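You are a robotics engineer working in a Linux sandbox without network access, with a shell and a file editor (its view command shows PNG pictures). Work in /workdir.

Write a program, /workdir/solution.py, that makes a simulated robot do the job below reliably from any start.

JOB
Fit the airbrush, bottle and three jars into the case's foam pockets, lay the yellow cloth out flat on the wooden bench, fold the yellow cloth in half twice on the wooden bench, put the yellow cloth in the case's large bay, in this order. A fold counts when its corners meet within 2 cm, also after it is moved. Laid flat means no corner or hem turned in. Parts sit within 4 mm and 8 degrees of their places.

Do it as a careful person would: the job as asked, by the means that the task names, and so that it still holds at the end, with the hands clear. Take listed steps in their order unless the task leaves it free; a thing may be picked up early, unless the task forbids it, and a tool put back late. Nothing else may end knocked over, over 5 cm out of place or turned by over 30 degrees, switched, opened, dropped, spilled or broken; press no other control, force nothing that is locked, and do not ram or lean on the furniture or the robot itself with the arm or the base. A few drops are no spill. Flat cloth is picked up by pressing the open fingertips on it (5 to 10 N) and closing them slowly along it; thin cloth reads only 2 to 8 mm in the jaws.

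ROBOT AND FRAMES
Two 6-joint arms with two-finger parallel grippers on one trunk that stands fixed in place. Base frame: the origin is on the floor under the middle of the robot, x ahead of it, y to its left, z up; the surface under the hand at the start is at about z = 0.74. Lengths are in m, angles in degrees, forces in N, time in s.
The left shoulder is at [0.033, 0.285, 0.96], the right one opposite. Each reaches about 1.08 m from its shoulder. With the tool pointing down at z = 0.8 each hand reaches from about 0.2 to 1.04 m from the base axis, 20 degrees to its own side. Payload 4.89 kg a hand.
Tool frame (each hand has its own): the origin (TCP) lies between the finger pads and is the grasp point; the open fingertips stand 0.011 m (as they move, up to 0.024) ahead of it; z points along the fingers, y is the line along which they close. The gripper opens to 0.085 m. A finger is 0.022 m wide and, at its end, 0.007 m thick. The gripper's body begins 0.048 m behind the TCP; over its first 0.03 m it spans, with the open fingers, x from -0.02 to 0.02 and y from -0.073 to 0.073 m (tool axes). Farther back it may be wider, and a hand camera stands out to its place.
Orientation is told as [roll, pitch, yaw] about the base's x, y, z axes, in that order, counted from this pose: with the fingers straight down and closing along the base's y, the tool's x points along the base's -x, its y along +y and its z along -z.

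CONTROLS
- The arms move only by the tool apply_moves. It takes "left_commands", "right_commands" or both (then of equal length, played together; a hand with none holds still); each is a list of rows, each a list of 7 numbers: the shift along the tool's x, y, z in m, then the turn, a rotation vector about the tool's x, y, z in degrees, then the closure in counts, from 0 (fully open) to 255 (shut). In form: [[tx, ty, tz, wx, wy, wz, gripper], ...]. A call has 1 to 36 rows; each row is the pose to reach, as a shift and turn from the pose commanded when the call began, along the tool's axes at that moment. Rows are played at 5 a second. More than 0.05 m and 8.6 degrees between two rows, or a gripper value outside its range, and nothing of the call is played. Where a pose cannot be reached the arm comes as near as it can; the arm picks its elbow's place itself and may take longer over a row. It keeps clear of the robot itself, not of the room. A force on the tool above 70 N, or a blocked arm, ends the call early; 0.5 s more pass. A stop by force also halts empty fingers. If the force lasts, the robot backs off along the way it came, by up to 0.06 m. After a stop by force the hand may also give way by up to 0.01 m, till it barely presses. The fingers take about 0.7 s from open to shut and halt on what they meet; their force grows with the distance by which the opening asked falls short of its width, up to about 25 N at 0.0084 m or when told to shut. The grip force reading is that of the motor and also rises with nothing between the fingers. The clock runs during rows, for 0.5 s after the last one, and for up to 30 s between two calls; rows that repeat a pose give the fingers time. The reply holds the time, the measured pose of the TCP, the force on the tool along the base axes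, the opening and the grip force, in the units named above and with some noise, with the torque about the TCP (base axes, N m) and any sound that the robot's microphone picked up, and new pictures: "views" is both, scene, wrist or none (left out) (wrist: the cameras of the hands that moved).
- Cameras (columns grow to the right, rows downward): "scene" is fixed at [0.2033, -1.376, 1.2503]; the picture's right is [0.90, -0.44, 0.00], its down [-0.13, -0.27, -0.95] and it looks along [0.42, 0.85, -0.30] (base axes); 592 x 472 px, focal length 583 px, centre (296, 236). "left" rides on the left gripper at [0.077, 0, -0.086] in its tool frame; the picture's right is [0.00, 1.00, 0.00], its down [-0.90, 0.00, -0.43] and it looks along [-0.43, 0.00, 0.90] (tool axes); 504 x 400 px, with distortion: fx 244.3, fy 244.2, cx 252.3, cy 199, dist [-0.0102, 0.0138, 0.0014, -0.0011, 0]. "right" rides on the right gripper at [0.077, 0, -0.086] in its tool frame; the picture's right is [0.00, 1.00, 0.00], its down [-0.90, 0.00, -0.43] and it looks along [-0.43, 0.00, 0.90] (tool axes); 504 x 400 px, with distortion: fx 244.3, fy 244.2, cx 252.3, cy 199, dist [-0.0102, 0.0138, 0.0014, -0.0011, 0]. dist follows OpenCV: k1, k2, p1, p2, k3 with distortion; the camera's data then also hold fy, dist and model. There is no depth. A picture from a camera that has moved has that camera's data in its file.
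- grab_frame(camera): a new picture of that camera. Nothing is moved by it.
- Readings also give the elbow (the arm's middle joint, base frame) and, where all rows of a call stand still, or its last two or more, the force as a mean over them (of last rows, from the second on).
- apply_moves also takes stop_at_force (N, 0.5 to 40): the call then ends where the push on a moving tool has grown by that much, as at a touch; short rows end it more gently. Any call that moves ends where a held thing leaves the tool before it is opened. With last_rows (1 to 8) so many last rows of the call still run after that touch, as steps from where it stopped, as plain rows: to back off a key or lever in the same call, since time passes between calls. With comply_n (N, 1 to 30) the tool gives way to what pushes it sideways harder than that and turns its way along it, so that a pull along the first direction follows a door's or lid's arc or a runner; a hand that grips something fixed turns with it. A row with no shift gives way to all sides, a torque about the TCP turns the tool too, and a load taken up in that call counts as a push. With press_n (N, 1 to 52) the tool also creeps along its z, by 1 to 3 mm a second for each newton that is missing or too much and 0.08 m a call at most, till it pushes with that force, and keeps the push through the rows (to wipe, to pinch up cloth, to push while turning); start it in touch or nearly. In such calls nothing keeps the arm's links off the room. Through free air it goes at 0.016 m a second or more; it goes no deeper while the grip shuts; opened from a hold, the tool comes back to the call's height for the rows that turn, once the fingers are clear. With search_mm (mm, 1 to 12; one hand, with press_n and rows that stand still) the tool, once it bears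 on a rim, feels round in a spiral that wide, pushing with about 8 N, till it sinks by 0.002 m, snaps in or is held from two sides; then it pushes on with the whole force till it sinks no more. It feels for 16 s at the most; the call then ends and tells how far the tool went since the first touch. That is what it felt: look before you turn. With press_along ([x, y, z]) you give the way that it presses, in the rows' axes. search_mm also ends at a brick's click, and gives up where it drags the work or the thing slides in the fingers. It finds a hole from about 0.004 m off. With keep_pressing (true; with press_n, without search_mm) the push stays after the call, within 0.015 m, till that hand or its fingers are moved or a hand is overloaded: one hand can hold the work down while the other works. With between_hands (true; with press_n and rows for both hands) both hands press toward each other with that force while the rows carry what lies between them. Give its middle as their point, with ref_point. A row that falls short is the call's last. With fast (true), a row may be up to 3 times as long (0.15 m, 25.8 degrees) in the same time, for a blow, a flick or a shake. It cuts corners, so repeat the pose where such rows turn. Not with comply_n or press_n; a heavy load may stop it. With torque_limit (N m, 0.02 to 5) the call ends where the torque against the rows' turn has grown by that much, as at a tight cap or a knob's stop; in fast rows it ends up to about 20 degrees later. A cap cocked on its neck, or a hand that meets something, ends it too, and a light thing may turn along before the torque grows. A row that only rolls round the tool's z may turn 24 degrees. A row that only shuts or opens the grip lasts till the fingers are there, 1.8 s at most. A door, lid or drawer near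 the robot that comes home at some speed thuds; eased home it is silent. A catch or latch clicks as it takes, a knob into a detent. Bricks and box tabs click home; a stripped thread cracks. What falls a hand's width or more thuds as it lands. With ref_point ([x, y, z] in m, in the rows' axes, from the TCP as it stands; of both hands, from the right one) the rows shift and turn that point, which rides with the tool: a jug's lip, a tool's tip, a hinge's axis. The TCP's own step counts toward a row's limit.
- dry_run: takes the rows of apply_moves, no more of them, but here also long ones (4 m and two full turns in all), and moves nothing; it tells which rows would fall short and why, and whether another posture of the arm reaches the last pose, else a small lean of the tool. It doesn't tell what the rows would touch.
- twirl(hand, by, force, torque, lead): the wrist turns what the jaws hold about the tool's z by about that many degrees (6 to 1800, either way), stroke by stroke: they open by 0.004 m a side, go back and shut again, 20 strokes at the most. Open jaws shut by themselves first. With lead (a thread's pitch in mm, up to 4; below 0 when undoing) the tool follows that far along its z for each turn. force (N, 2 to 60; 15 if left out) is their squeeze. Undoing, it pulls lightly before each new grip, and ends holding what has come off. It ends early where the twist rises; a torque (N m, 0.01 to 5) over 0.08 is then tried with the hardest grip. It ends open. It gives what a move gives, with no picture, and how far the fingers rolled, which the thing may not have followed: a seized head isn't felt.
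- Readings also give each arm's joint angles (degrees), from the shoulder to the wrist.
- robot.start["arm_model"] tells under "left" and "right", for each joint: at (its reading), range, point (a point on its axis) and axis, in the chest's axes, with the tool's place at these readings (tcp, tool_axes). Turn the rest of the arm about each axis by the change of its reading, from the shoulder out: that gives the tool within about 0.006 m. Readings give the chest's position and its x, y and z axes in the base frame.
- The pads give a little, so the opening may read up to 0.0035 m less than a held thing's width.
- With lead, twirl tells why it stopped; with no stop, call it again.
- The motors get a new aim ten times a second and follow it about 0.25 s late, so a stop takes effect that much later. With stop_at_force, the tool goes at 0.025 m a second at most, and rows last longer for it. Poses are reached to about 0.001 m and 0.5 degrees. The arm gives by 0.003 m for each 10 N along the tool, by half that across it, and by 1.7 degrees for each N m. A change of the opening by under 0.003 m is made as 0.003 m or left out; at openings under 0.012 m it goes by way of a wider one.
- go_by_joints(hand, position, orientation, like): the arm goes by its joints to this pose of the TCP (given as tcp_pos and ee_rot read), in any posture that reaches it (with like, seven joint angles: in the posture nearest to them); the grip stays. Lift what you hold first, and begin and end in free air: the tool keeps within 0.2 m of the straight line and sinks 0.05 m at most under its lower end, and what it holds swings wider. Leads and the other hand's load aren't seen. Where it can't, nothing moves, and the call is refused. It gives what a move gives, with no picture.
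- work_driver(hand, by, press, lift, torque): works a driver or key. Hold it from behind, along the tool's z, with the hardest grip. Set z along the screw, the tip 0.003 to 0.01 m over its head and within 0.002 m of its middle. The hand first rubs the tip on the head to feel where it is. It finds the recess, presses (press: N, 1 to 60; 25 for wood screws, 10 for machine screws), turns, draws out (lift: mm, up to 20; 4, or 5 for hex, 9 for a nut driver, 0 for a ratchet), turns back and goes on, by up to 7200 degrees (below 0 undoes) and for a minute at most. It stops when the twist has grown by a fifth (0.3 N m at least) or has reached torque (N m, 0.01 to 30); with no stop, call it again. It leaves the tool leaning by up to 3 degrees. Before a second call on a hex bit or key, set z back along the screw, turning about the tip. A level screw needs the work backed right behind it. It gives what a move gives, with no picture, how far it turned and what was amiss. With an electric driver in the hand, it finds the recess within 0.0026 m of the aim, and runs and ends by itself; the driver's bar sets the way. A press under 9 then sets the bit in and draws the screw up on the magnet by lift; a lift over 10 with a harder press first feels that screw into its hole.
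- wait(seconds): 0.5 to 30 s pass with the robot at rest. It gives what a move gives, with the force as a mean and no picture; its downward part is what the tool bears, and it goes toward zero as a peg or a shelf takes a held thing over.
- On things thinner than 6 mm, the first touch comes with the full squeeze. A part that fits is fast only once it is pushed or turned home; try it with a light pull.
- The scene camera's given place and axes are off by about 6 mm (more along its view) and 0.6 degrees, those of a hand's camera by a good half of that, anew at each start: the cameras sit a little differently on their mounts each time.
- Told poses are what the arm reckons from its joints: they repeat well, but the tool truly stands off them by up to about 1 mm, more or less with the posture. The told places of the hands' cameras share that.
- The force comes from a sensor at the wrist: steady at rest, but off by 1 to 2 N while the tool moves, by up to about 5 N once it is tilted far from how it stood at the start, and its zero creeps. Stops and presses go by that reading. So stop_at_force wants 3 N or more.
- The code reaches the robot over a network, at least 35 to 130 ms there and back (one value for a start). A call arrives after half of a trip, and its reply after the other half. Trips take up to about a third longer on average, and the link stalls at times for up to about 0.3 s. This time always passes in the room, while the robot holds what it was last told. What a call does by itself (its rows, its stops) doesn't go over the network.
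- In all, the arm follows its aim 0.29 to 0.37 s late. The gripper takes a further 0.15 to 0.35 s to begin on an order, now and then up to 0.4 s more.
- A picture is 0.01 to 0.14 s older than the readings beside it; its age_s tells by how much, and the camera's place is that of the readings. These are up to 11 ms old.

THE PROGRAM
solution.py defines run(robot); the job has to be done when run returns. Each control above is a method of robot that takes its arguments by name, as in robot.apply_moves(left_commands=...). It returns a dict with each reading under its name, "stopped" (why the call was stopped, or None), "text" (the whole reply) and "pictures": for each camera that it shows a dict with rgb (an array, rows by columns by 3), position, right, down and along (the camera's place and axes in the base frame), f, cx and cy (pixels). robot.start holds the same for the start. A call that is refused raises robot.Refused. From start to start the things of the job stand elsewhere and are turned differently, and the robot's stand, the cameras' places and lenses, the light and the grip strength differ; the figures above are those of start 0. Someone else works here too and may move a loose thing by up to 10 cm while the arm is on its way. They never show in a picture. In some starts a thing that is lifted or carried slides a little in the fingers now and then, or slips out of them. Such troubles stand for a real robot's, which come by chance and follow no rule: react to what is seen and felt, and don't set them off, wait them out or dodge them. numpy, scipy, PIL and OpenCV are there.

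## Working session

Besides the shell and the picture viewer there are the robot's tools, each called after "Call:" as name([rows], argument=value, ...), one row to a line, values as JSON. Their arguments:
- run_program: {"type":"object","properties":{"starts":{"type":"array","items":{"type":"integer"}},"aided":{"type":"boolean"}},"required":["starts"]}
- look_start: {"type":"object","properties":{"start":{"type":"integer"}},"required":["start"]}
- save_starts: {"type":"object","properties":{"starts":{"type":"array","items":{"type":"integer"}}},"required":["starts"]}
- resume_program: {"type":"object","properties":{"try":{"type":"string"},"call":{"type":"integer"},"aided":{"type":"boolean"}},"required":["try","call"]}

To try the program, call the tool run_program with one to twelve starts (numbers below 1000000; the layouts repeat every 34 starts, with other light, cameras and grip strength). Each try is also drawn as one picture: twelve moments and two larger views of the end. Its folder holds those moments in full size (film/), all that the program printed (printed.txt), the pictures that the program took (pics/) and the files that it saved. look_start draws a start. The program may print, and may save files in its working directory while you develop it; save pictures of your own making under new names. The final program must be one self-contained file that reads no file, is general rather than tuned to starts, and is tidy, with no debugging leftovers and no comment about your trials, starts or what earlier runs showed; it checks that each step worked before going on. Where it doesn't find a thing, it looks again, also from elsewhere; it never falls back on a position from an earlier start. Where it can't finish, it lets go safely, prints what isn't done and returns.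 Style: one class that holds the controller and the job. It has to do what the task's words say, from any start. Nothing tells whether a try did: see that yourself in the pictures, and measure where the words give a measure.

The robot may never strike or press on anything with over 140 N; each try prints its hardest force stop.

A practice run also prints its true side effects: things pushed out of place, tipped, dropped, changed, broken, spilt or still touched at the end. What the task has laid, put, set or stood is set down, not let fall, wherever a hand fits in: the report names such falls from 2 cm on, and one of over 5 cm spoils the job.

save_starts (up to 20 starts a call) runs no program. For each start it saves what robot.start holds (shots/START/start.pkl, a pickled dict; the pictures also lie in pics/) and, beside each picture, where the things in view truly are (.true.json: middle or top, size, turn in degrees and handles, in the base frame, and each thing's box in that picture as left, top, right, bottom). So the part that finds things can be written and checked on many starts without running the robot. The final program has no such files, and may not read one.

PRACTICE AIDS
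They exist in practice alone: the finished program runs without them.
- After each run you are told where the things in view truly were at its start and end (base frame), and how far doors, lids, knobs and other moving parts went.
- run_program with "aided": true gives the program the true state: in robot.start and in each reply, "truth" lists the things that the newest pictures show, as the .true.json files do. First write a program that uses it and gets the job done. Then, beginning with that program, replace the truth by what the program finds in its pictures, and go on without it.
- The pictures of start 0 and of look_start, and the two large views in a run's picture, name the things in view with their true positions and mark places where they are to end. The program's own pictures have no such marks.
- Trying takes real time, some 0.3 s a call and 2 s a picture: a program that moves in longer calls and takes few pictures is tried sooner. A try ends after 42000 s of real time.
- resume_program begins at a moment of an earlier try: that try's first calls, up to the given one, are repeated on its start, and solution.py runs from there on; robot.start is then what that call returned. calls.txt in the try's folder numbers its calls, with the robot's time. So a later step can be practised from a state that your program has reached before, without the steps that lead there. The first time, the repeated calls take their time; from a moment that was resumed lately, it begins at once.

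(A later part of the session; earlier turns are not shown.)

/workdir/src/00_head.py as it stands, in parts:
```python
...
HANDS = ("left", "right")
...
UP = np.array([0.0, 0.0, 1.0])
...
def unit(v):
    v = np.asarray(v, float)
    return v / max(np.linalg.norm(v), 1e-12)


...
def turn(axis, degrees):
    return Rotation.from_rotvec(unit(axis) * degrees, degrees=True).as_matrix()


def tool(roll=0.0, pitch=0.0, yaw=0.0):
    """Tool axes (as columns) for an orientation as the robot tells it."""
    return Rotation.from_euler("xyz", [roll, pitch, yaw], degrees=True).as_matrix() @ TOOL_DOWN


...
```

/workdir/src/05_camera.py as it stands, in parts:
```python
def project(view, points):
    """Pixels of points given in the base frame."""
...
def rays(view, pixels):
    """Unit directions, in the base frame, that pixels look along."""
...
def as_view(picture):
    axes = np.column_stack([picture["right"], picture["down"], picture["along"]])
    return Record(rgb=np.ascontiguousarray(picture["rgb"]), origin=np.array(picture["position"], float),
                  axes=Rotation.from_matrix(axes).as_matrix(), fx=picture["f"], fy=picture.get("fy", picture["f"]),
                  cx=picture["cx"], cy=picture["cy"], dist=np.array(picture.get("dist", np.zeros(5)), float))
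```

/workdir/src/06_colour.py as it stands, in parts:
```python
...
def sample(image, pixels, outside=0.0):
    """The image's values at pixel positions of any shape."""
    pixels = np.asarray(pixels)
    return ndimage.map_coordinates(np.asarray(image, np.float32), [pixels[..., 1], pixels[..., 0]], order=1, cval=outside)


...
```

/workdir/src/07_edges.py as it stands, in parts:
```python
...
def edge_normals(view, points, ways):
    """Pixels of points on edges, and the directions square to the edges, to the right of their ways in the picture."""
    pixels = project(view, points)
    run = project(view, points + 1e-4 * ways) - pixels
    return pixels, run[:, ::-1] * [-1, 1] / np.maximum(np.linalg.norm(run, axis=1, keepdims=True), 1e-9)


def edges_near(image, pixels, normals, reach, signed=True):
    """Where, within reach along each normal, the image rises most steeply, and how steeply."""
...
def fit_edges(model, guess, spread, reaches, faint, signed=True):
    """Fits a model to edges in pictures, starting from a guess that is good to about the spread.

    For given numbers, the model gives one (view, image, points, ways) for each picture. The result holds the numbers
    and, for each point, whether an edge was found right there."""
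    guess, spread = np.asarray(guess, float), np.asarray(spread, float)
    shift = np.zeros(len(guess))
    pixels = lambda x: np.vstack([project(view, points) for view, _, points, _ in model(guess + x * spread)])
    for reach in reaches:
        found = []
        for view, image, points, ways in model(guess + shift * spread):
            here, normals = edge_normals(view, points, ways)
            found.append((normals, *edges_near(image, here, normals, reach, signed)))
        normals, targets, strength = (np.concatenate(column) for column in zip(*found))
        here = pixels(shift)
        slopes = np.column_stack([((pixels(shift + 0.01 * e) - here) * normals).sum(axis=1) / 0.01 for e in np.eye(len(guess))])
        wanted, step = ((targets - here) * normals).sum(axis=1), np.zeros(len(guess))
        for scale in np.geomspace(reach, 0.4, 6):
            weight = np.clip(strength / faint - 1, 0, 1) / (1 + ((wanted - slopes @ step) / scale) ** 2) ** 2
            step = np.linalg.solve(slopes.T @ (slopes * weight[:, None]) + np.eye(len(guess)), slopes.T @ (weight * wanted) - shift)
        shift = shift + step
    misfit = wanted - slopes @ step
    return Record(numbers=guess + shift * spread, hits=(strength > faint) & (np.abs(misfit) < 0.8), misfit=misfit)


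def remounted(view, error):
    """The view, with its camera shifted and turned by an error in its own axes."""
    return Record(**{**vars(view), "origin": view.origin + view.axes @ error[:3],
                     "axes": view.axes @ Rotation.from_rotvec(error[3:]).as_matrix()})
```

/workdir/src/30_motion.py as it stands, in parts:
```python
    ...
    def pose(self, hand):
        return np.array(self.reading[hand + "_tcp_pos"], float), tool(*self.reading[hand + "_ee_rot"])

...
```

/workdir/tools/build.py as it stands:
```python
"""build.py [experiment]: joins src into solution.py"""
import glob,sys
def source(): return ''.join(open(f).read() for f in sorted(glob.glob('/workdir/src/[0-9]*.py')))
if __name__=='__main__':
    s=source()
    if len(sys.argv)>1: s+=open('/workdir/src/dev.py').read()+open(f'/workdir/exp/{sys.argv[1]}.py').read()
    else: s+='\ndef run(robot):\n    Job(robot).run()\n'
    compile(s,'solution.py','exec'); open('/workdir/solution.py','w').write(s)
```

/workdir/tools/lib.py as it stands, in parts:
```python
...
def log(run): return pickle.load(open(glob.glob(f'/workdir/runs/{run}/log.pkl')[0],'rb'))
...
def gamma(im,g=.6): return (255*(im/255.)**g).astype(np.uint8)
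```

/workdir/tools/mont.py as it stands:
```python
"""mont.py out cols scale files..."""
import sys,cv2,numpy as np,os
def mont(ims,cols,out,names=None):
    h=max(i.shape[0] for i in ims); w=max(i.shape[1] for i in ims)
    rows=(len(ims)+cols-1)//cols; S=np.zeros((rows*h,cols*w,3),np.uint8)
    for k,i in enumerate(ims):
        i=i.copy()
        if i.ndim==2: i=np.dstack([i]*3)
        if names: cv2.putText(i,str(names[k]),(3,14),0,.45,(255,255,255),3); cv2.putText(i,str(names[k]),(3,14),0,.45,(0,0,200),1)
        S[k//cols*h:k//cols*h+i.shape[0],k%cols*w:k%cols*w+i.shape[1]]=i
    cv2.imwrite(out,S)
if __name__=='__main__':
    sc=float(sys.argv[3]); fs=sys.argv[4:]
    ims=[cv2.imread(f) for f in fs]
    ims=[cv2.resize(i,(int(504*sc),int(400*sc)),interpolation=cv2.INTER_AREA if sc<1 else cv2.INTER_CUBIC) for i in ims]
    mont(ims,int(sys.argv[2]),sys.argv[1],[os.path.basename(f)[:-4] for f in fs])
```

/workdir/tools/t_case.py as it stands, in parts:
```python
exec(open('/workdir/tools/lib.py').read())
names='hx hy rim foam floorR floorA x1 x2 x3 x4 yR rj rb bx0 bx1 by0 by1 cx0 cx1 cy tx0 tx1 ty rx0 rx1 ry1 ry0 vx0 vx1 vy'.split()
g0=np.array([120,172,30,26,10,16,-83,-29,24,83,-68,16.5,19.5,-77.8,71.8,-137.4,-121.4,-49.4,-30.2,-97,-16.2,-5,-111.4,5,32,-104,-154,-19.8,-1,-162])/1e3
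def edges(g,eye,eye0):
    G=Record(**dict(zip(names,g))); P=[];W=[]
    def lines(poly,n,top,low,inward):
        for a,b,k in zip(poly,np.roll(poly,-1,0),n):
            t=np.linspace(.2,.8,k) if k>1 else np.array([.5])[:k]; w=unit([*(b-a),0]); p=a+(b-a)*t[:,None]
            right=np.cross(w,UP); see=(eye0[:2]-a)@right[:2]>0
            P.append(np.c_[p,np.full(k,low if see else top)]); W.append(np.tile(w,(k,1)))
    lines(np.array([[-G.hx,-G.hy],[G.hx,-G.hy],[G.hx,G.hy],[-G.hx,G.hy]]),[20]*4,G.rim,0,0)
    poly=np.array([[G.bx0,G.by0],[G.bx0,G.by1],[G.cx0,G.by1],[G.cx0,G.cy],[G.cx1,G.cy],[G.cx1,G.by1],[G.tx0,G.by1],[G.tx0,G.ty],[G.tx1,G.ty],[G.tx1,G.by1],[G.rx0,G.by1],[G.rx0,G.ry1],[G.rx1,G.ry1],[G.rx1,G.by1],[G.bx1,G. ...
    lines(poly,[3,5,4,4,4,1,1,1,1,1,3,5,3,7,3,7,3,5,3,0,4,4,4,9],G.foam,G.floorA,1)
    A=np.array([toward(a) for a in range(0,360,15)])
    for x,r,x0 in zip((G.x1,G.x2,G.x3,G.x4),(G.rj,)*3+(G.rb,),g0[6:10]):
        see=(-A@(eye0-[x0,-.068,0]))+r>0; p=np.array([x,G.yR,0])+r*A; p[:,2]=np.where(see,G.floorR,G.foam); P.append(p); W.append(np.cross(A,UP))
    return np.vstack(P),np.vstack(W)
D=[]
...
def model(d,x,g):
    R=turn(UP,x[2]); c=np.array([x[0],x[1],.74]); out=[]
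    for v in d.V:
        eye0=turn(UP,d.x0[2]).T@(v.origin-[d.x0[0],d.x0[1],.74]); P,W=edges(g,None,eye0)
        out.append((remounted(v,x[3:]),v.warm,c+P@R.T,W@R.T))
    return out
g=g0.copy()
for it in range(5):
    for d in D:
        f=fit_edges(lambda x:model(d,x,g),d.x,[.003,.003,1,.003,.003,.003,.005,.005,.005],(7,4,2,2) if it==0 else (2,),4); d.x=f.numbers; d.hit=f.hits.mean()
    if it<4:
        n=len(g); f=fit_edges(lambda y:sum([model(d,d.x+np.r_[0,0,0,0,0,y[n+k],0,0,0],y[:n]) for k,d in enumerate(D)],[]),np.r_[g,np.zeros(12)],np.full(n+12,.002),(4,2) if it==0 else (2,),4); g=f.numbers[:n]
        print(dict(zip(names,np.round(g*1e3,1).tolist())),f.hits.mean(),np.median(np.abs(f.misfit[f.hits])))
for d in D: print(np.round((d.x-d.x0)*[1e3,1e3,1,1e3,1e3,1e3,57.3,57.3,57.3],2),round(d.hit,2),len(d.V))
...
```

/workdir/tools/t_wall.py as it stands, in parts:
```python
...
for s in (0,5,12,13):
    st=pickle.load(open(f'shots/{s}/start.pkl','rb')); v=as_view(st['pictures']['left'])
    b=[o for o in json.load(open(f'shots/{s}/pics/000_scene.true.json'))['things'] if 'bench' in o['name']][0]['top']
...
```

View /workdir/v/a.png

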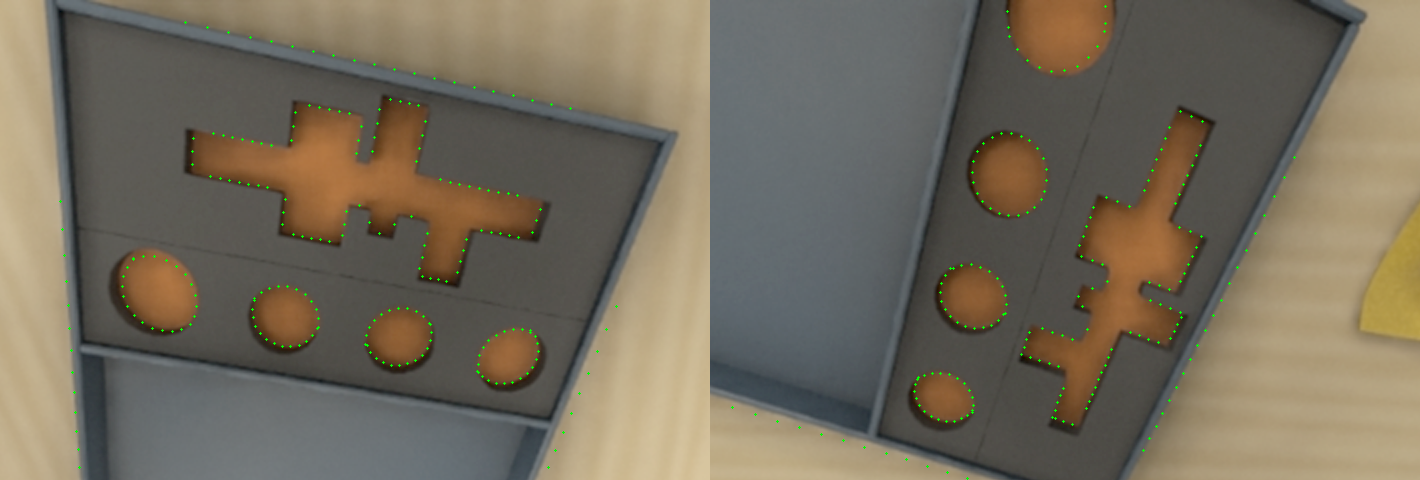

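```bash
cd /workdir && python3 - <<'E'
s=open('tools/t_case.py').read()
s=s.replace("vx0 vx1 vy'","vx0 vx1 vy yB floorB hx0 hy0 foot'").replace("-19.8,-1,-162])","-19.8,-1,-162,-68,15,118,170,0])")
s=s.replace("[120,172,30,26,10,16,-83,-29,24,83,","[118,170,30,26,15,15,-83.8,-29.3,25.3,83.5,")
s=s.replace("[[-G.hx,-G.hy],[G.hx,-G.hy],[G.hx,G.hy],[-G.hx,G.hy]]),[20]*4,G.rim,0,0)","[[-G.hx0,-G.hy0],[G.hx,-G.hy0],[G.hx,G.hy],[-G.hx0,G.hy]]),[20]*4,G.rim,G.foot,0)")
s=s.replace("p=np.array([x,G.yR,0])+r*A; p[:,2]=np.where(see,G.floorR,G.foam)","p=np.array([x,G.yR if x<.06 else G.yB,0])+r*A; p[:,2]=np.where(see,G.floorR if x<.06 else G.floorB,G.foam)")
s=s.replace("(4,2) if it==0 else (2,),4); g=","(8,4,2) if it<2 else (2,),4); g=")
s=s.replace("np.full(n+12,.002)","np.full(n+12,.003)")
s=s.replace("        print(dict(zip","        if it==3: print(dict(zip")
open('tools/t_case.py','w').write(s)
E
time python3 tools/t_case.py
```

```text
{'hx': 118.4, 'hy': 165.1, 'rim': 30.2, 'foam': 24.8, 'floorR': 14.5, 'floorA': 14.4, 'x1': -83.8, 'x2': -29.3, 'x3': 25.2, 'x4': 83.6, 'yR': -67.1, 'rj': 16.0, 'rb': 19.4, 'bx0': -77.8, 'bx1': 71.9, 'by0': -137.6, 'by1': -121.1, 'cx0': -49.6, 'cx1': -30.3, 'cy': -96.4, 'tx0': -16.4, 'tx1': -4.9, 'ty': -111.5, 'rx0': 4.9, 'rx1': 32.0, 'ry1': -104.1, 'ry0': -154.6, 'vx0': -20.4, 'vx1': -1.1, 'vy': -162.4, 'yB': -68.9, 'floorB': 14.0, 'hx0': 114.9, 'hy0': 170.1, 'foot': 0.0} 0.6573275862068966 0.12299438513615439
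[ 1.19  0.63  0.37  2.18 -2.94  3.62 -0.24 -0.06 -0.09] 0.68 4
[-1.55  1.23  0.43 -0.76  2.19  3.04 -0.04  0.45  0.32] 0.63 4
[ 1.63  1.61  0.12  2.71 -1.    3.15 -0.52  0.16  0.06] 0.68 4
[-0.1  -0.13  0.1   2.91  1.87 -0.55 -0.18 -0.09 -0.02] 0.66 4
[-2.57  0.89 -0.03 -1.47 -0.92  0.8  -0.05 -0.    0.05] 0.66 4
[ 3.6   0.    0.11 -0.73 -2.04 -2.58  0.13 -0.45 -0.14] 0.65 4
[ 1.94  0.73 -0.22  1.08  0.61  5.55 -0.13 -0.08 -0.01] 0.67 4
[ 3.   -1.64 -0.26  1.71  1.27  7.9  -0.09  0.01 -0.03] 0.66 4
[-1.2   0.63 -0.45 -1.69  1.02  4.96 -0.47 -0.16 -0.05] 0.68 4
[-1.39  1.64  0.05  0.12  1.46  8.72  0.17  0.25  0.15] 0.64 4
[ 1.81 -0.25 -0.52  1.37 -3.64 -1.18 -0.16 -0.12 -0.12] 0.59 4
[ 1.11  0.1  -0.49  1.44 -1.45  4.51 -0.06  0.24  0.08] 0.68 4
real	0m57.317s
user	0m58.101s
sys	0m0.353s
```

View /workdir/v/a.png

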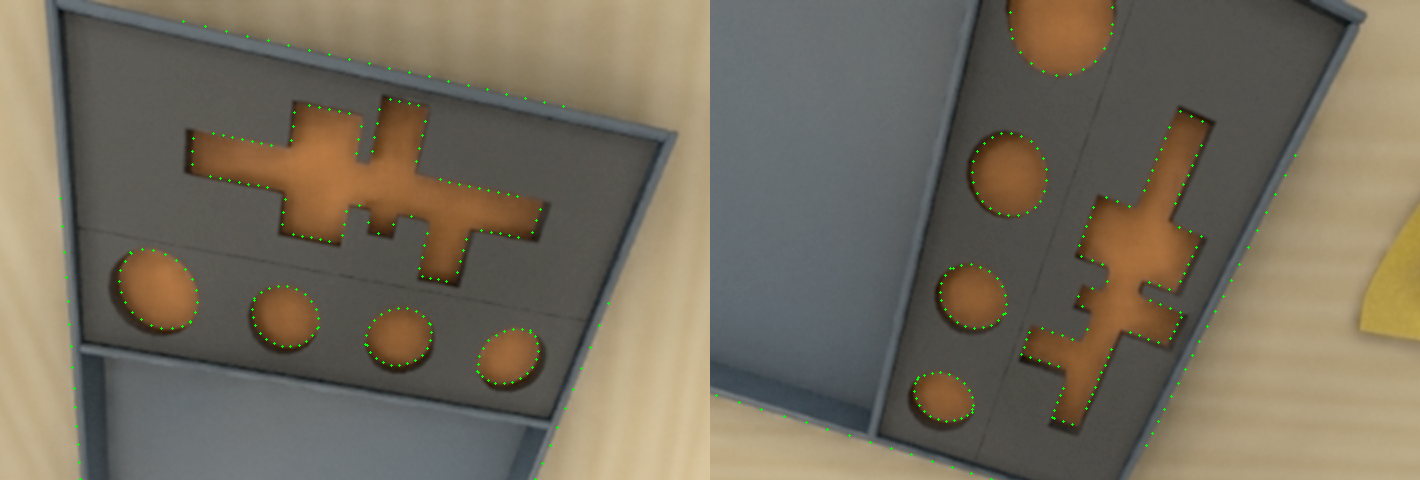

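```bash
cd /workdir && python3 - <<'E'
s=open('tools/t_case.py').read()
s=s.replace("def edges(g,eye,eye0):","""g0=np.array([118.4,165.1,30.2,24.8,14.5,14.4,-83.8,-29.3,25.2,83.6,-67.1,16,19.4,-77.8,71.9,-137.6,-121.1,-49.6,-30.3,-96.4,-16.4,-4.9,-111.5,4.9,32,-104.1,-154.6,-20.4,-1.1,-162.4,-68.9,14,114.9,170.1,0])/1e3
for k,n in enumerate(names):
    if 'x' in n: g0[k]=(g0[k]-.0018)*1.02
    elif 'y' in n: g0[k]=(g0[k]+.001)*1.02
def edges(g,eye,eye0):""")
s=s.replace("G=Record(**dict(zip(names,g)));","G=Record(**dict(zip(names,g))); G.hx=G.hx0=.12; G.hy=G.hy0=.172; G.rim=.03; G.foot=0;")
s=s.replace("d.hit=f.hits.mean()","d.hit=f.hits.mean(); d.f=f")
s+="""
for d in D[:3]:
    m=d.f.misfit.reshape(len(d.V),-1); h=d.f.hits.reshape(len(d.V),-1)
    print([[ (round(float(np.median(m[v,k:k+20])),1),int(h[v,k:k+20].sum())) for k in(0,20,60)] for v in range(4)])
"""
open('tools/t_case.py','w').write(s)
E
time python3 tools/t_case.py
```

```text
{'hx': 118.9, 'hy': 169.4, 'rim': 30.2, 'foam': 26.1, 'floorR': 15.7, 'floorA': 15.6, 'x1': -86.4, 'x2': -31.4, 'x3': 23.7, 'x4': 82.6, 'yR': -67.6, 'rj': 16.2, 'rb': 19.6, 'bx0': -80.4, 'bx1': 70.8, 'by0': -138.8, 'by1': -122.2, 'cx0': -51.9, 'cx1': -32.5, 'cy': -97.2, 'tx0': -18.5, 'tx1': -6.8, 'ty': -112.5, 'rx0': 3.1, 'rx1': 30.5, 'ry1': -105.0, 'ry0': -156.0, 'vx0': -22.5, 'vx1': -3.0, 'vy': -163.9, 'yB': -69.5, 'floorB': 15.3, 'hx0': 115.4, 'hy0': 174.5, 'foot': 0.0} 0.6180555555555556 0.1364487117005959
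[-0.75  0.47  0.41  2.42 -1.88  0.32 -0.25 -0.1  -0.12] 0.65 4
[ 0.14  2.27  0.45 -1.15  1.67 -0.77 -0.47  0.55  0.33] 0.6 4
[ 0.02  0.65  0.18  2.66  0.1  -0.05 -0.53  0.18  0.05] 0.64 4
[ 1.8   0.28  0.14  2.68  1.31 -4.37 -0.61 -0.03 -0.01] 0.61 4
[-0.77  1.6  -0.01 -1.79  0.23 -2.27 -0.02  0.07  0.06] 0.62 4
[ 2.22 -1.51  0.05 -2.6  -1.13 -6.37  0.06 -0.04  0.05] 0.6 4
[ 0.24 -0.02 -0.15  0.4   1.26  2.   -0.28  0.08  0.05] 0.65 4
[ 1.26 -2.31 -0.21  0.94  1.97  4.33 -0.23  0.19  0.05] 0.64 4
[ 0.36  1.76 -0.42 -2.37  2.13  1.7  -0.48 -0.01 -0.02] 0.64 4
[ 0.35  2.45  0.09 -0.15  2.35  5.58  0.11  0.32  0.15] 0.61 4
[-0.02 -0.69 -0.49  0.81 -2.85 -4.61 -0.24  0.   -0.07] 0.54 4
[-0.31 -1.14 -0.45  1.59 -0.5   1.28 -0.1   0.21  0.05] 0.64 4
[[(-0.1, 17), (-1.3, 0), (-2.0, 0)], [(0.0, 18), (-2.0, 0), (-0.7, 10)], [(0.2, 13), (-1.3, 0), (-2.1, 0)], [(0.2, 15), (-2.0, 0), (-2.0, 0)]]
[[(0.6, 14), (-2.1, 0), (-1.5, 0)], [(0.2, 16), (-2.0, 3), (-2.2, 0)], [(0.2, 16), (-2.0, 2), (-1.3, 3)], [(0.5, 12), (-2.3, 0), (-2.1, 0)]]
[[(-0.3, 15), (-1.9, 0), (-1.7, 0)], [(0.1, 14), (-2.1, 0), (-2.0, 0)], [(0.3, 17), (-2.1, 0), (-1.5, 0)], [(0.3, 18), (-0.8, 2), (-2.2, 0)]]
real	0m55.936s
user	0m56.617s
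sys	0m0.452s
```

View /workdir/v/a.png

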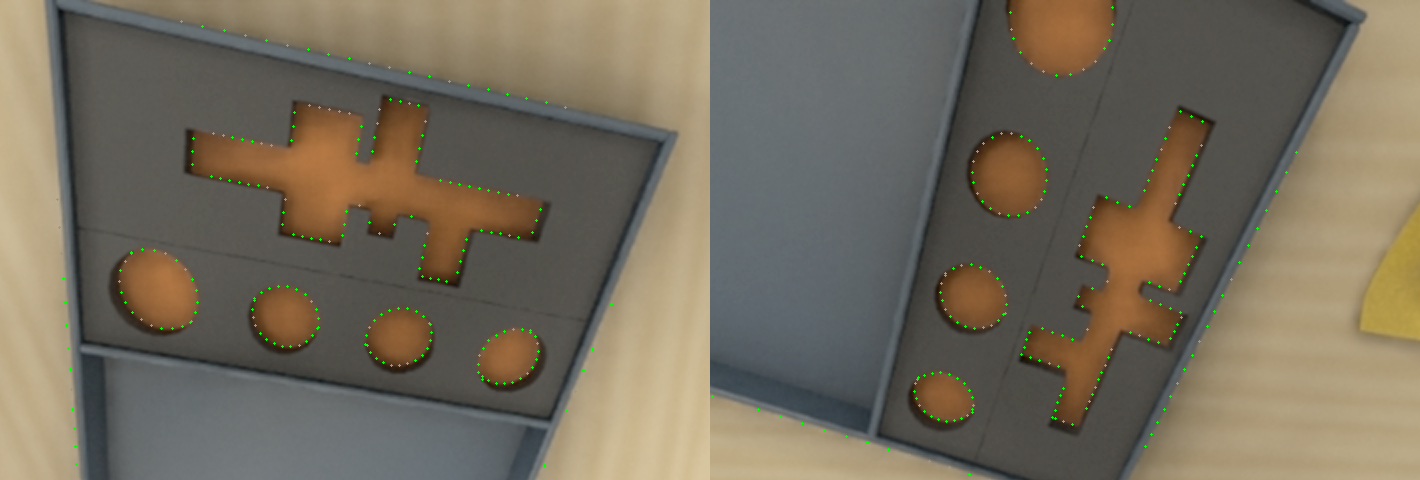

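```bash
cd /workdir && python3 - <<'E'
exec(open('tools/lib.py').read())
g,X=pickle.load(open('v/case.pkl','rb'))
for s in (0,2):
  L=log(f'009_start{s}'); E=[e for e in L if e['tag']=='case']; x=X[s]
  for e in E[:2]:
    v=remounted(as_view(e['pic']),x[3:]); R=turn(UP,x[2]); c=np.array([x[0],x[1],.77])
    for nm,a,b,w in(('y-',np.array([0,-.172,0]),np.array([0,-1,0]),np.array([1,0,0])),('x-',np.array([-.12,-.12,0]),np.array([-1,0,0]),np.array([0,1,0]))):
        t=np.arange(-.009,.0061,.001); P=a+t[:,None,None]*b+np.linspace(-.02,.02,21)[None,:,None]*w
        px=project(v,c+P@R.T); f=v.rgb.astype(float)
        print(s,nm,'G',np.round(sample(f[...,1],px).mean(1)).astype(int),'W',np.round(sample(f[...,0]-f[...,2],px).mean(1)).astype(int))
E
```

```text
0 y- G [31 33 32 30 26 44 59 59 54 54 63 67 72 76 79 80] W [  8   5   5   4   0  -6  -9 -10  -5  12  29  34  37  39  40  41]
0 x- G [ 30  23  16  21  39  53  58  64  83  96  99 101 103 106 108 110] W [ 3  0 -3 -6 -7 -7 -4  8 25 40 47 49 50 51 52 54]
0 y- G [30 29 28 25 24 38 51 51 49 56 67 71 72 74 76 79] W [ 5  4  3  0 -3 -6 -8 -7  0 14 27 34 37 39 40 41]
0 x- G [ 26  19  14  18  29  40  48  59  75  91  97  98  98  99 100 101] W [ 1 -1 -4 -6 -7 -6 -1  8 20 32 41 46 49 50 51 52]
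2 y- G [ 35  41  40  38  30  46  64  73  67  85 106 109 115 119 121 123] W [  5   3   2   2  -2  -9 -16 -18  -9  17  40  46  48  51  52  53]
2 x- G [ 42  37  35  45  81  87  73  76  99 107 107 108 110 113 116 119] W [  0  -5 -10 -11 -11 -14 -14   0  24  40  45  47  49  51  52  54]
2 y- G [ 41  43  42  39  30  41  62  70  71  89 115 118 119 120 123 126] W [  3   2   2   0  -4 -10 -15 -17  -8  14  37  48  52  53  54  55]
2 x- G [ 38  33  32  42  64  79  75  74  89 103 106 107 108 110 113 116] W [ -4  -8 -10 -11 -11 -10  -6   4  18  32  42  47  49  49  50  50]
```

```bash
cd /workdir && cat > tools/t_fing.py <<'E'
src=open('/workdir/tools/t_case.py').read(); exec(src[:src.index('g=g0.copy()')].replace("G.hx=G.hx0=.12; G.hy=G.hy0=.172; G.rim=.03;","G.hx0=G.hx; G.hy0=G.hy; G.rim=.03;"))
g,X=pickle.load(open('v/case.pkl','rb')); g[0]=.1188; g[1]=.1708
def in_tool(v,r,h):
    p=np.array(r[h+'_tcp_pos']); R=tool(*r[h+'_ee_rot'])
    return Record(**{**vars(v),'origin':R.T@(v.origin-p),'axes':R.T@v.axes})
cams={}
for s in range(24):
    st=pickle.load(open(f'shots/{s}/start.pkl','rb'))
    for h in HANDS:
        V=[in_tool(as_view(st['pictures'][h]),st,h)]
        if s<12: V+=[in_tool(as_view(e['pic']),e['reading'],h) for e in log(f'009_start{s}') if e['cam']==h and e['tag'] in('survey','park')]
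        cams[s,h]=V
O=np.array([v.origin for V in cams.values() for v in V]); A=np.array([Rotation.from_matrix(v.axes).as_rotvec(degrees=True) for V in cams.values() for v in V]); print(O.mean(0),O.std(0),A.mean(0),A.std(0))
print([ (v.fx,v.fy,v.cx,v.cy) for V in list(cams.values())[::9] for v in V[:1]])
o0=O.mean(0)*[1,0,1]; A0=Rotation.from_rotvec(A.mean(0),degrees=True).as_matrix(); print(A0)
for V in cams.values():
    for v in V: v.origin=o0; v.axes=A0; v.g=cv2.GaussianBlur(v.rgb[...,1].astype(np.float32),(0,0),.6)
seg=[((470,93),(436,94),.009),((432,98),(410,127),.011),((408,385),(495,192),-.011),((496,170),(482,102),None),((378,393),(402,393),-.011),((411,553),(368,425),-.0195),((640,488),(563,490),.03),((560,494),(555,518),.03),((730,513),(650,489),.03),((345,177),(275,278),.0135),((190,338),(110,355),.005),((65,335),(5,348),.013)]
v=remounted(cams[0,'right'][0],X[0][3:]); F=[]
for a,b,x in seg:
    d=rays(v,(np.array([a,b])+[0,640]+.5)/3-.5); t=(x-v.origin[0])/d[:,0] if x is not None else (-.04265-v.origin[1])/d[:,1]
    F.append((v.origin+d*t[:,None])[::-1])
F=np.array(F); print(np.round(F*1e3,1).reshape(-1,6))
N=[3,3,10,5,2,8,5,2,5,7,5,4]
def fpts(F):
    P=np.vstack([a+(b-a)*(np.arange(n)[:,None]+.5)/n for (a,b),n in zip(F,N)]); W=np.vstack([np.tile(unit(a-b),(n,1)) for (a,b),n in zip(F,N)])
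    return np.vstack([P,P*[1,-1,1]]),np.vstack([W,-W*[1,-1,1]])
sp=np.array([.003]*3+[.005]*3); M={}
def refit(F,reaches):
    P,W=fpts(F)
    for k,V in cams.items():
        f=fit_edges(lambda m:[(remounted(v,m),v.g,P,W) for v in V],np.zeros(6),sp,reaches,8); M[k]=f.numbers
        yield f.hits.mean()
print(np.round(list(refit(F,(14,8,4,2,2))),2))
def meas(views):
    out=[]
    for v,i,P,W in views:
        px,n=edge_normals(v,P,W); t,st=edges_near(i,px,n,2); out.append((n,t,np.clip(st/(8 if i is getattr(v,'g',0) else 4)-1,0,1)))
    return [np.concatenate(c) for c in zip(*out)]
keys=list(cams); nG=len(g)+F.size; F0=F.copy(); Y={k:np.r_[M[k],(X[k[0]][:3] if k[0]<12 and k[1]=='right' else [])] for k in keys}
def views(k,G,y):
    P,W=fpts(G[len(g):].reshape(F.shape)); out=[(remounted(v,y[:6]),v.g,P,W) for v in cams[k]]
    return out+(model(D[k[0]],np.r_[y[6:],y[:6]],G[:len(g)]) if len(y)>6 else [])
G=np.r_[g,F.ravel()]; G0=G.copy(); sG=np.r_[np.full(len(g),.003),np.tile([.0004,.002,.002],10),np.full(F.size-30,.005)]
for it in range(7):
    n=nG+sum(len(y) for y in Y.values()); H=np.zeros((n,n)); b=np.zeros(n); at=nG; idx={}; rs=[]
    for k in keys:
        y=Y[k]; nr,t,w=meas(views(k,G,y)); pix=lambda G,y:np.vstack([project(v,P) for v,_,P,_ in views(k,G,y)]); p0=pix(G,y)
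        r=((t-p0)*nr).sum(1); w=w/(1+(r/(1.5 if it<2 else .4))**2)**2; rs.append(np.median(abs(r[w>.05])))
        use=[i for i in range(nG) if i>=len(g) or len(y)>6]
        J=np.column_stack([((pix(G+1e-5*np.eye(nG)[i],y)-p0)*nr).sum(1)/1e-5 for i in use]+[((pix(G,y+1e-5*e)-p0)*nr).sum(1)/1e-5 for e in np.eye(len(y))])
        I=np.r_[use,at+np.arange(len(y))]; H[np.ix_(I,I)]+=J.T@(J*w[:,None]); b[I]+=J.T@(w*r)
        s=np.r_[.002,.002,.003,.004,.004,.004,.0004,.0004,.3][:len(y)]; y0=np.r_[np.zeros(6),D[k[0]].x0[:3] if len(y)>6 else []]; I=I[-len(y):]
        H[I,I]+=1/s**2; b[I]+=(y0-y)/s**2; idx[k]=I; at+=len(y)
    I=np.arange(nG); H[I,I]+=1/sG**2; b[I]+=(G0-G)/sG**2; d=np.linalg.solve(H,b); G=G+d[:nG]
    for k in keys: Y[k]=Y[k]+d[idx[k]]
    print(it,np.round(np.mean(rs),3),np.round(max(rs),3),flush=True)
print(dict(zip(names,np.round(G[:len(g)]*1e3,1).tolist()))); F=G[len(g):].reshape(F.shape); print(np.round(F*1e3,2).reshape(-1,6))
S=np.array([1e3]*3+[57.3]*3); m=np.array([Y[k][:6] for k in keys])*S; print('mounts',m.mean(0).round(2),m.std(0).round(2))
print(np.round(list(refit(F,(14,8,4,2,2))),2))
for s in range(12): k=(s,'right'); print(np.round((Y[k][6:]-D[s].x0[:3])*[1e3,1e3,1],2),np.round((M[k]-Y[k][:6])*S,2))
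pickle.dump((G[:len(g)],F,Y),open('v/fing.pkl','wb'))
E
time python3 tools/t_fing.py
```

```text
[ 0.07665691  0.00016693 -0.08654933] [0.00066332 0.00057759 0.00062092] [-19.99240751 -19.98595217  88.40499362] [0.07278348 0.06726022 0.06795949]
[(244.3, 244.2, 252.3, 199.0), (244.3, 244.2, 252.3, 199.0), (244.3, 244.2, 252.3, 199.0), (244.3, 244.2, 252.3, 199.0), (244.3, 244.2, 252.3, 199.0), (244.3, 244.2, 252.3, 199.0)]
[[-4.30752549e-04 -9.02679090e-01 -4.30314158e-01]
 [ 9.99999893e-01 -4.62181449e-04 -3.14908826e-05]
 [-1.70457060e-04 -4.30314126e-01  9.02679192e-01]]
[[  9.  -48.3   8.8   9.  -43.    9.1]
 [ 11.  -47.4  -1.7  11.  -47.    5.1]
 [-11.  -42.    8.6 -11.  -42.  -25.2]
 [  5.3 -42.6  11.7  -9.2 -42.6  11.9]
 [-11.  -42.3 -26.2 -11.  -45.3 -26.2]
 [-19.5 -49.1 -24.9 -19.5 -37.2 -39.3]
 [ 30.   -9.4 -59.5  30.   -4.7 -59.4]
 [ 30.   -9.5 -61.   30.   -9.5 -59.7]
 [ 30.   -4.1 -59.4  30.    0.8 -60.7]
 [ 13.5 -49.1 -29.9  13.5 -49.5 -14.6]
 [  5.  -67.5 -32.3   5.  -60.4 -30.5]
 [ 13.  -70.5 -37.2  13.  -66.  -35.9]]
[0.47 0.56 0.39 0.42 0.58 0.49 0.57 0.34 0.56 0.4  0.42 0.36 0.63 0.5
 0.56 0.55 0.58 0.53 0.44 0.58 0.54 0.38 0.47 0.55 0.39 0.37 0.58 0.39
 0.53 0.33 0.23 0.56 0.42 0.42 0.5  0.57 0.19 0.53 0.51 0.31 0.44 0.55
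 0.57 0.41 0.17 0.4  0.32 0.43]
0 0.342 0.53
1 0.258 0.556
2 0.147 0.337
3 0.131 0.311
4 0.123 0.241
5 0.111 0.202
6 0.121 0.194
{'hx': 119.0, 'hy': 171.2, 'rim': 30.2, 'foam': 24.6, 'floorR': 14.0, 'floorA': 13.9, 'x1': -87.3, 'x2': -31.8, 'x3': 23.8, 'x4': 83.4, 'yR': -66.1, 'rj': 16.3, 'rb': 19.8, 'bx0': -81.3, 'bx1': 71.4, 'by0': -138.0, 'by1': -121.2, 'cx0': -52.5, 'cx1': -32.8, 'cy': -95.9, 'tx0': -18.7, 'tx1': -7.0, 'ty': -111.4, 'rx0': 3.1, 'rx1': 30.7, 'ry1': -103.9, 'ry0': -155.3, 'vx0': -22.8, 'vx1': -3.0, 'vy': -163.3, 'yB': -68.1, 'floorB': 13.6, 'hx0': 115.4, 'hy0': 174.5, 'foot': 0.0}
[[  9.08 -48.25   9.51   9.08 -43.02   9.36]
 [ 11.07 -48.76  -1.74  11.09 -48.71   5.08]
 [-10.96 -42.52   8.63 -10.92 -42.42 -25.2 ]
 [  5.27 -42.56  10.68  -9.16 -42.69  10.78]
 [-11.01 -42.29 -26.74 -11.01 -45.29 -26.74]
 [-16.46 -50.27 -24.02 -10.52 -40.54 -36.59]
 [ 26.75  -7.56 -57.49  27.76  -3.74 -58.72]
 [ 30.53  -9.51 -60.83  29.54  -9.73 -59.84]
 [ 27.31  -4.77 -58.24  25.38  -0.44 -59.05]
 [  8.26 -54.69 -30.25   7.56 -55.22 -15.04]
 [  7.73 -66.8  -34.66   8.23 -59.75 -32.67]
 [ 13.07 -70.4  -37.31  13.1  -66.34 -35.24]]
mounts [ 0.31  0.31  0.16 -0.03  0.05  0.02] [1.41 1.92 3.44 0.13 0.13 0.16]
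[0.51 0.65 0.47 0.33 0.62 0.58 0.61 0.35 0.53 0.43 0.48 0.43 0.62 0.47
 0.65 0.53 0.6  0.58 0.45 0.65 0.54 0.47 0.43 0.66 0.5  0.39 0.5  0.45
 0.65 0.47 0.23 0.65 0.54 0.54 0.57 0.69 0.52 0.55 0.63 0.53 0.52 0.69
 0.58 0.59 0.51 0.51 0.41 0.51]
[-0.28  1.49  0.46] [-0.04 -0.26  0.22 -0.14  0.01 -0.02]
[0.3  1.06 0.41] [ 0.84 -1.05  1.12 -0.38 -0.17  0.46]
[-0.1   1.77  0.19] [ 0.18 -0.43  0.3  -0.2  -0.1  -0.  ]
[ 0.87 -0.69  0.51] [ 0.62 -0.95  1.72 -0.17  0.15  0.8 ]
[-0.52  0.39 -0.16] [ 0.09 -1.12  1.03 -0.45  0.1   0.25]
[ 1.07 -0.49 -0.11] [-0.55 -0.73  1.3  -0.14  0.51  0.42]
[ 0.25  1.13 -0.15] [-0.   -0.85  0.32 -0.49  0.01  0.02]
[ 0.84 -1.1  -0.45] [-0.28 -0.64  0.38 -0.36  0.1  -0.08]
[ 0.02  0.52 -0.08] [-0.11 -0.08  0.12 -0.03  0.03 -0.04]
[0.29 1.24 0.12] [ 0.04 -0.57  0.29 -0.35 -0.04 -0.02]
[ 0.41  0.34 -0.33] [-0.17 -0.46  0.85 -0.08  0.24  0.3 ]
[-0.36  0.04 -0.28] [ 0.5  -0.42  0.29 -0.24 -0.2   0.11]
real	2m3.035s
user	2m14.954s
sys	0m0.679s
```

```bash
cd /workdir && cat > /tmp/a.py <<'E'
src=open('/workdir/tools/t_fing.py').read(); exec(src[:src.index('O=np.array')])
for k in list(cams)[:5]: print(k,[np.round(v.origin*1e3,1).tolist() for v in cams[k]])
_,F,Y=pickle.load(open('v/fing.pkl','rb')); exec(src[src.index('N=[3'):src.index('sp=np')])
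P,W=fpts(F); ims=[]
for k in[(0,'right'),(3,'right'),(15,'left')]:
    v=cams[k][0]; v.g=cv2.GaussianBlur(v.rgb[...,1].astype(np.float32),(0,0),.6)
    f=fit_edges(lambda m:[(remounted(v,m),v.g,P,W)],np.zeros(6),[.003]*3+[.005]*3,(14,8,4,2,2),8)
    im=gamma(bgr(v,3))
    for p,h in zip((project(remounted(v,f.numbers),P)+.5)*3-.5,f.hits): cv2.circle(im,tuple(np.round(p).astype(int).tolist()),2,(0,255,0) if h else (0,0,255),-1)
    ims.append(im[700:])
mont(ims,1,'v/a.png')
E
python3 /tmp/a.py
```

```text
(0, 'left') [[77.2, 0.1, -87.4], [77.4, 0.2, -87.2], [77.5, 0.2, -87.4], [76.7, -0.1, -87.3]]
(0, 'right') [[77.6, 0.6, -85.8], [77.1, 0.8, -85.8], [77.7, 0.9, -86.0], [76.7, 1.6, -86.2]]
(1, 'left') [[76.5, 0.4, -87.2], [76.7, 0.4, -87.3], [76.3, 0.6, -86.7], [76.6, 0.6, -87.1]]
(1, 'right') [[75.8, 0.4, -85.9], [75.5, 0.7, -86.0], [75.5, 0.5, -85.6], [75.2, -0.2, -86.1]]
(2, 'left') [[76.8, 0.3, -87.2], [76.9, 0.3, -87.4], [77.0, 0.3, -86.7], [77.1, -0.1, -86.3]]Traceback (most recent call last):
  File "/tmp/a.py", line 3, in <module>
    _,F,Y=pickle.load(open('v/fing.pkl','rb')); exec(src[src.index('N=[3'):src.index('sp=np')])
                                                         ~~~~~~~~~^^^^^^^^
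ValueError: substring not found
```

View /workdir/v/a.png

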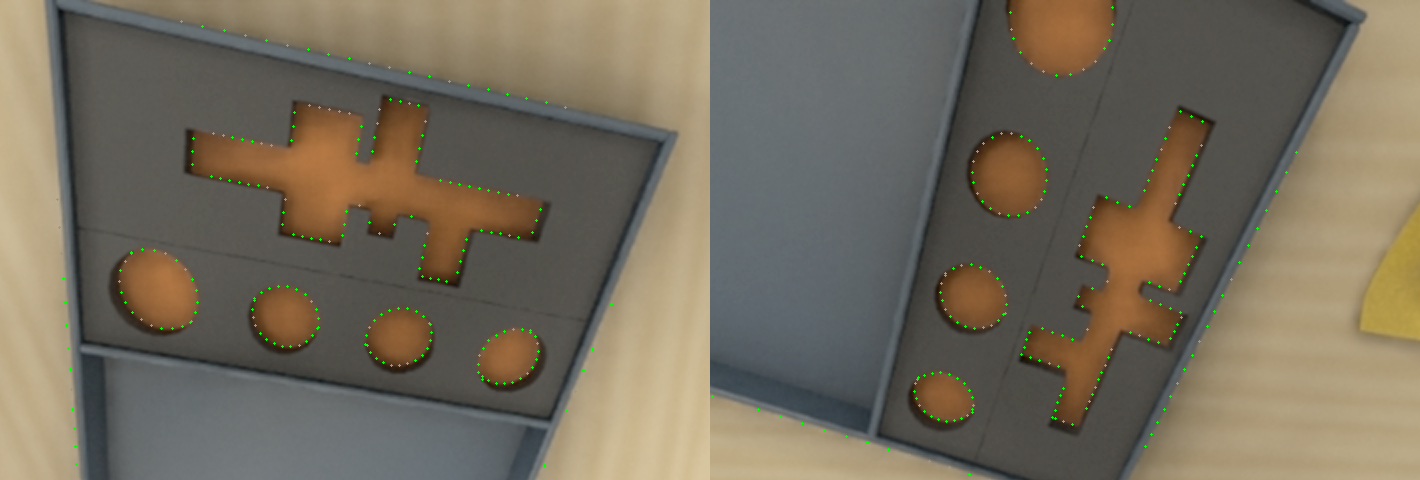

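```bash
cd /workdir && python3 - <<'E'
s=open('tools/t_fing.py').read()
s=s.replace("for v in V: v.origin=o0; v.axes=A0;","for v in V: v.origin=V[0].origin; v.axes=V[0].axes;")
open('tools/t_fing.py','w').write(s)
s=open('/tmp/a.py').read().replace("src.index('sp=np')","src.index('sp=np.array([.003]*3')").replace("src.index('N=[3')","src.index('N=[3,3')")
open('/tmp/a.py','w').write(s.replace("exec(src[:src.index('O=np.array')])","S_=src; exec(S_[:S_.index('O=np.array')]); src=S_"))
E
python3 /tmp/a.py | tail -1
```

```text
(2, 'left') [[76.8, 0.3, -87.2], [76.9, 0.3, -87.4], [77.0, 0.3, -86.7], [77.1, -0.1, -86.3]]
```

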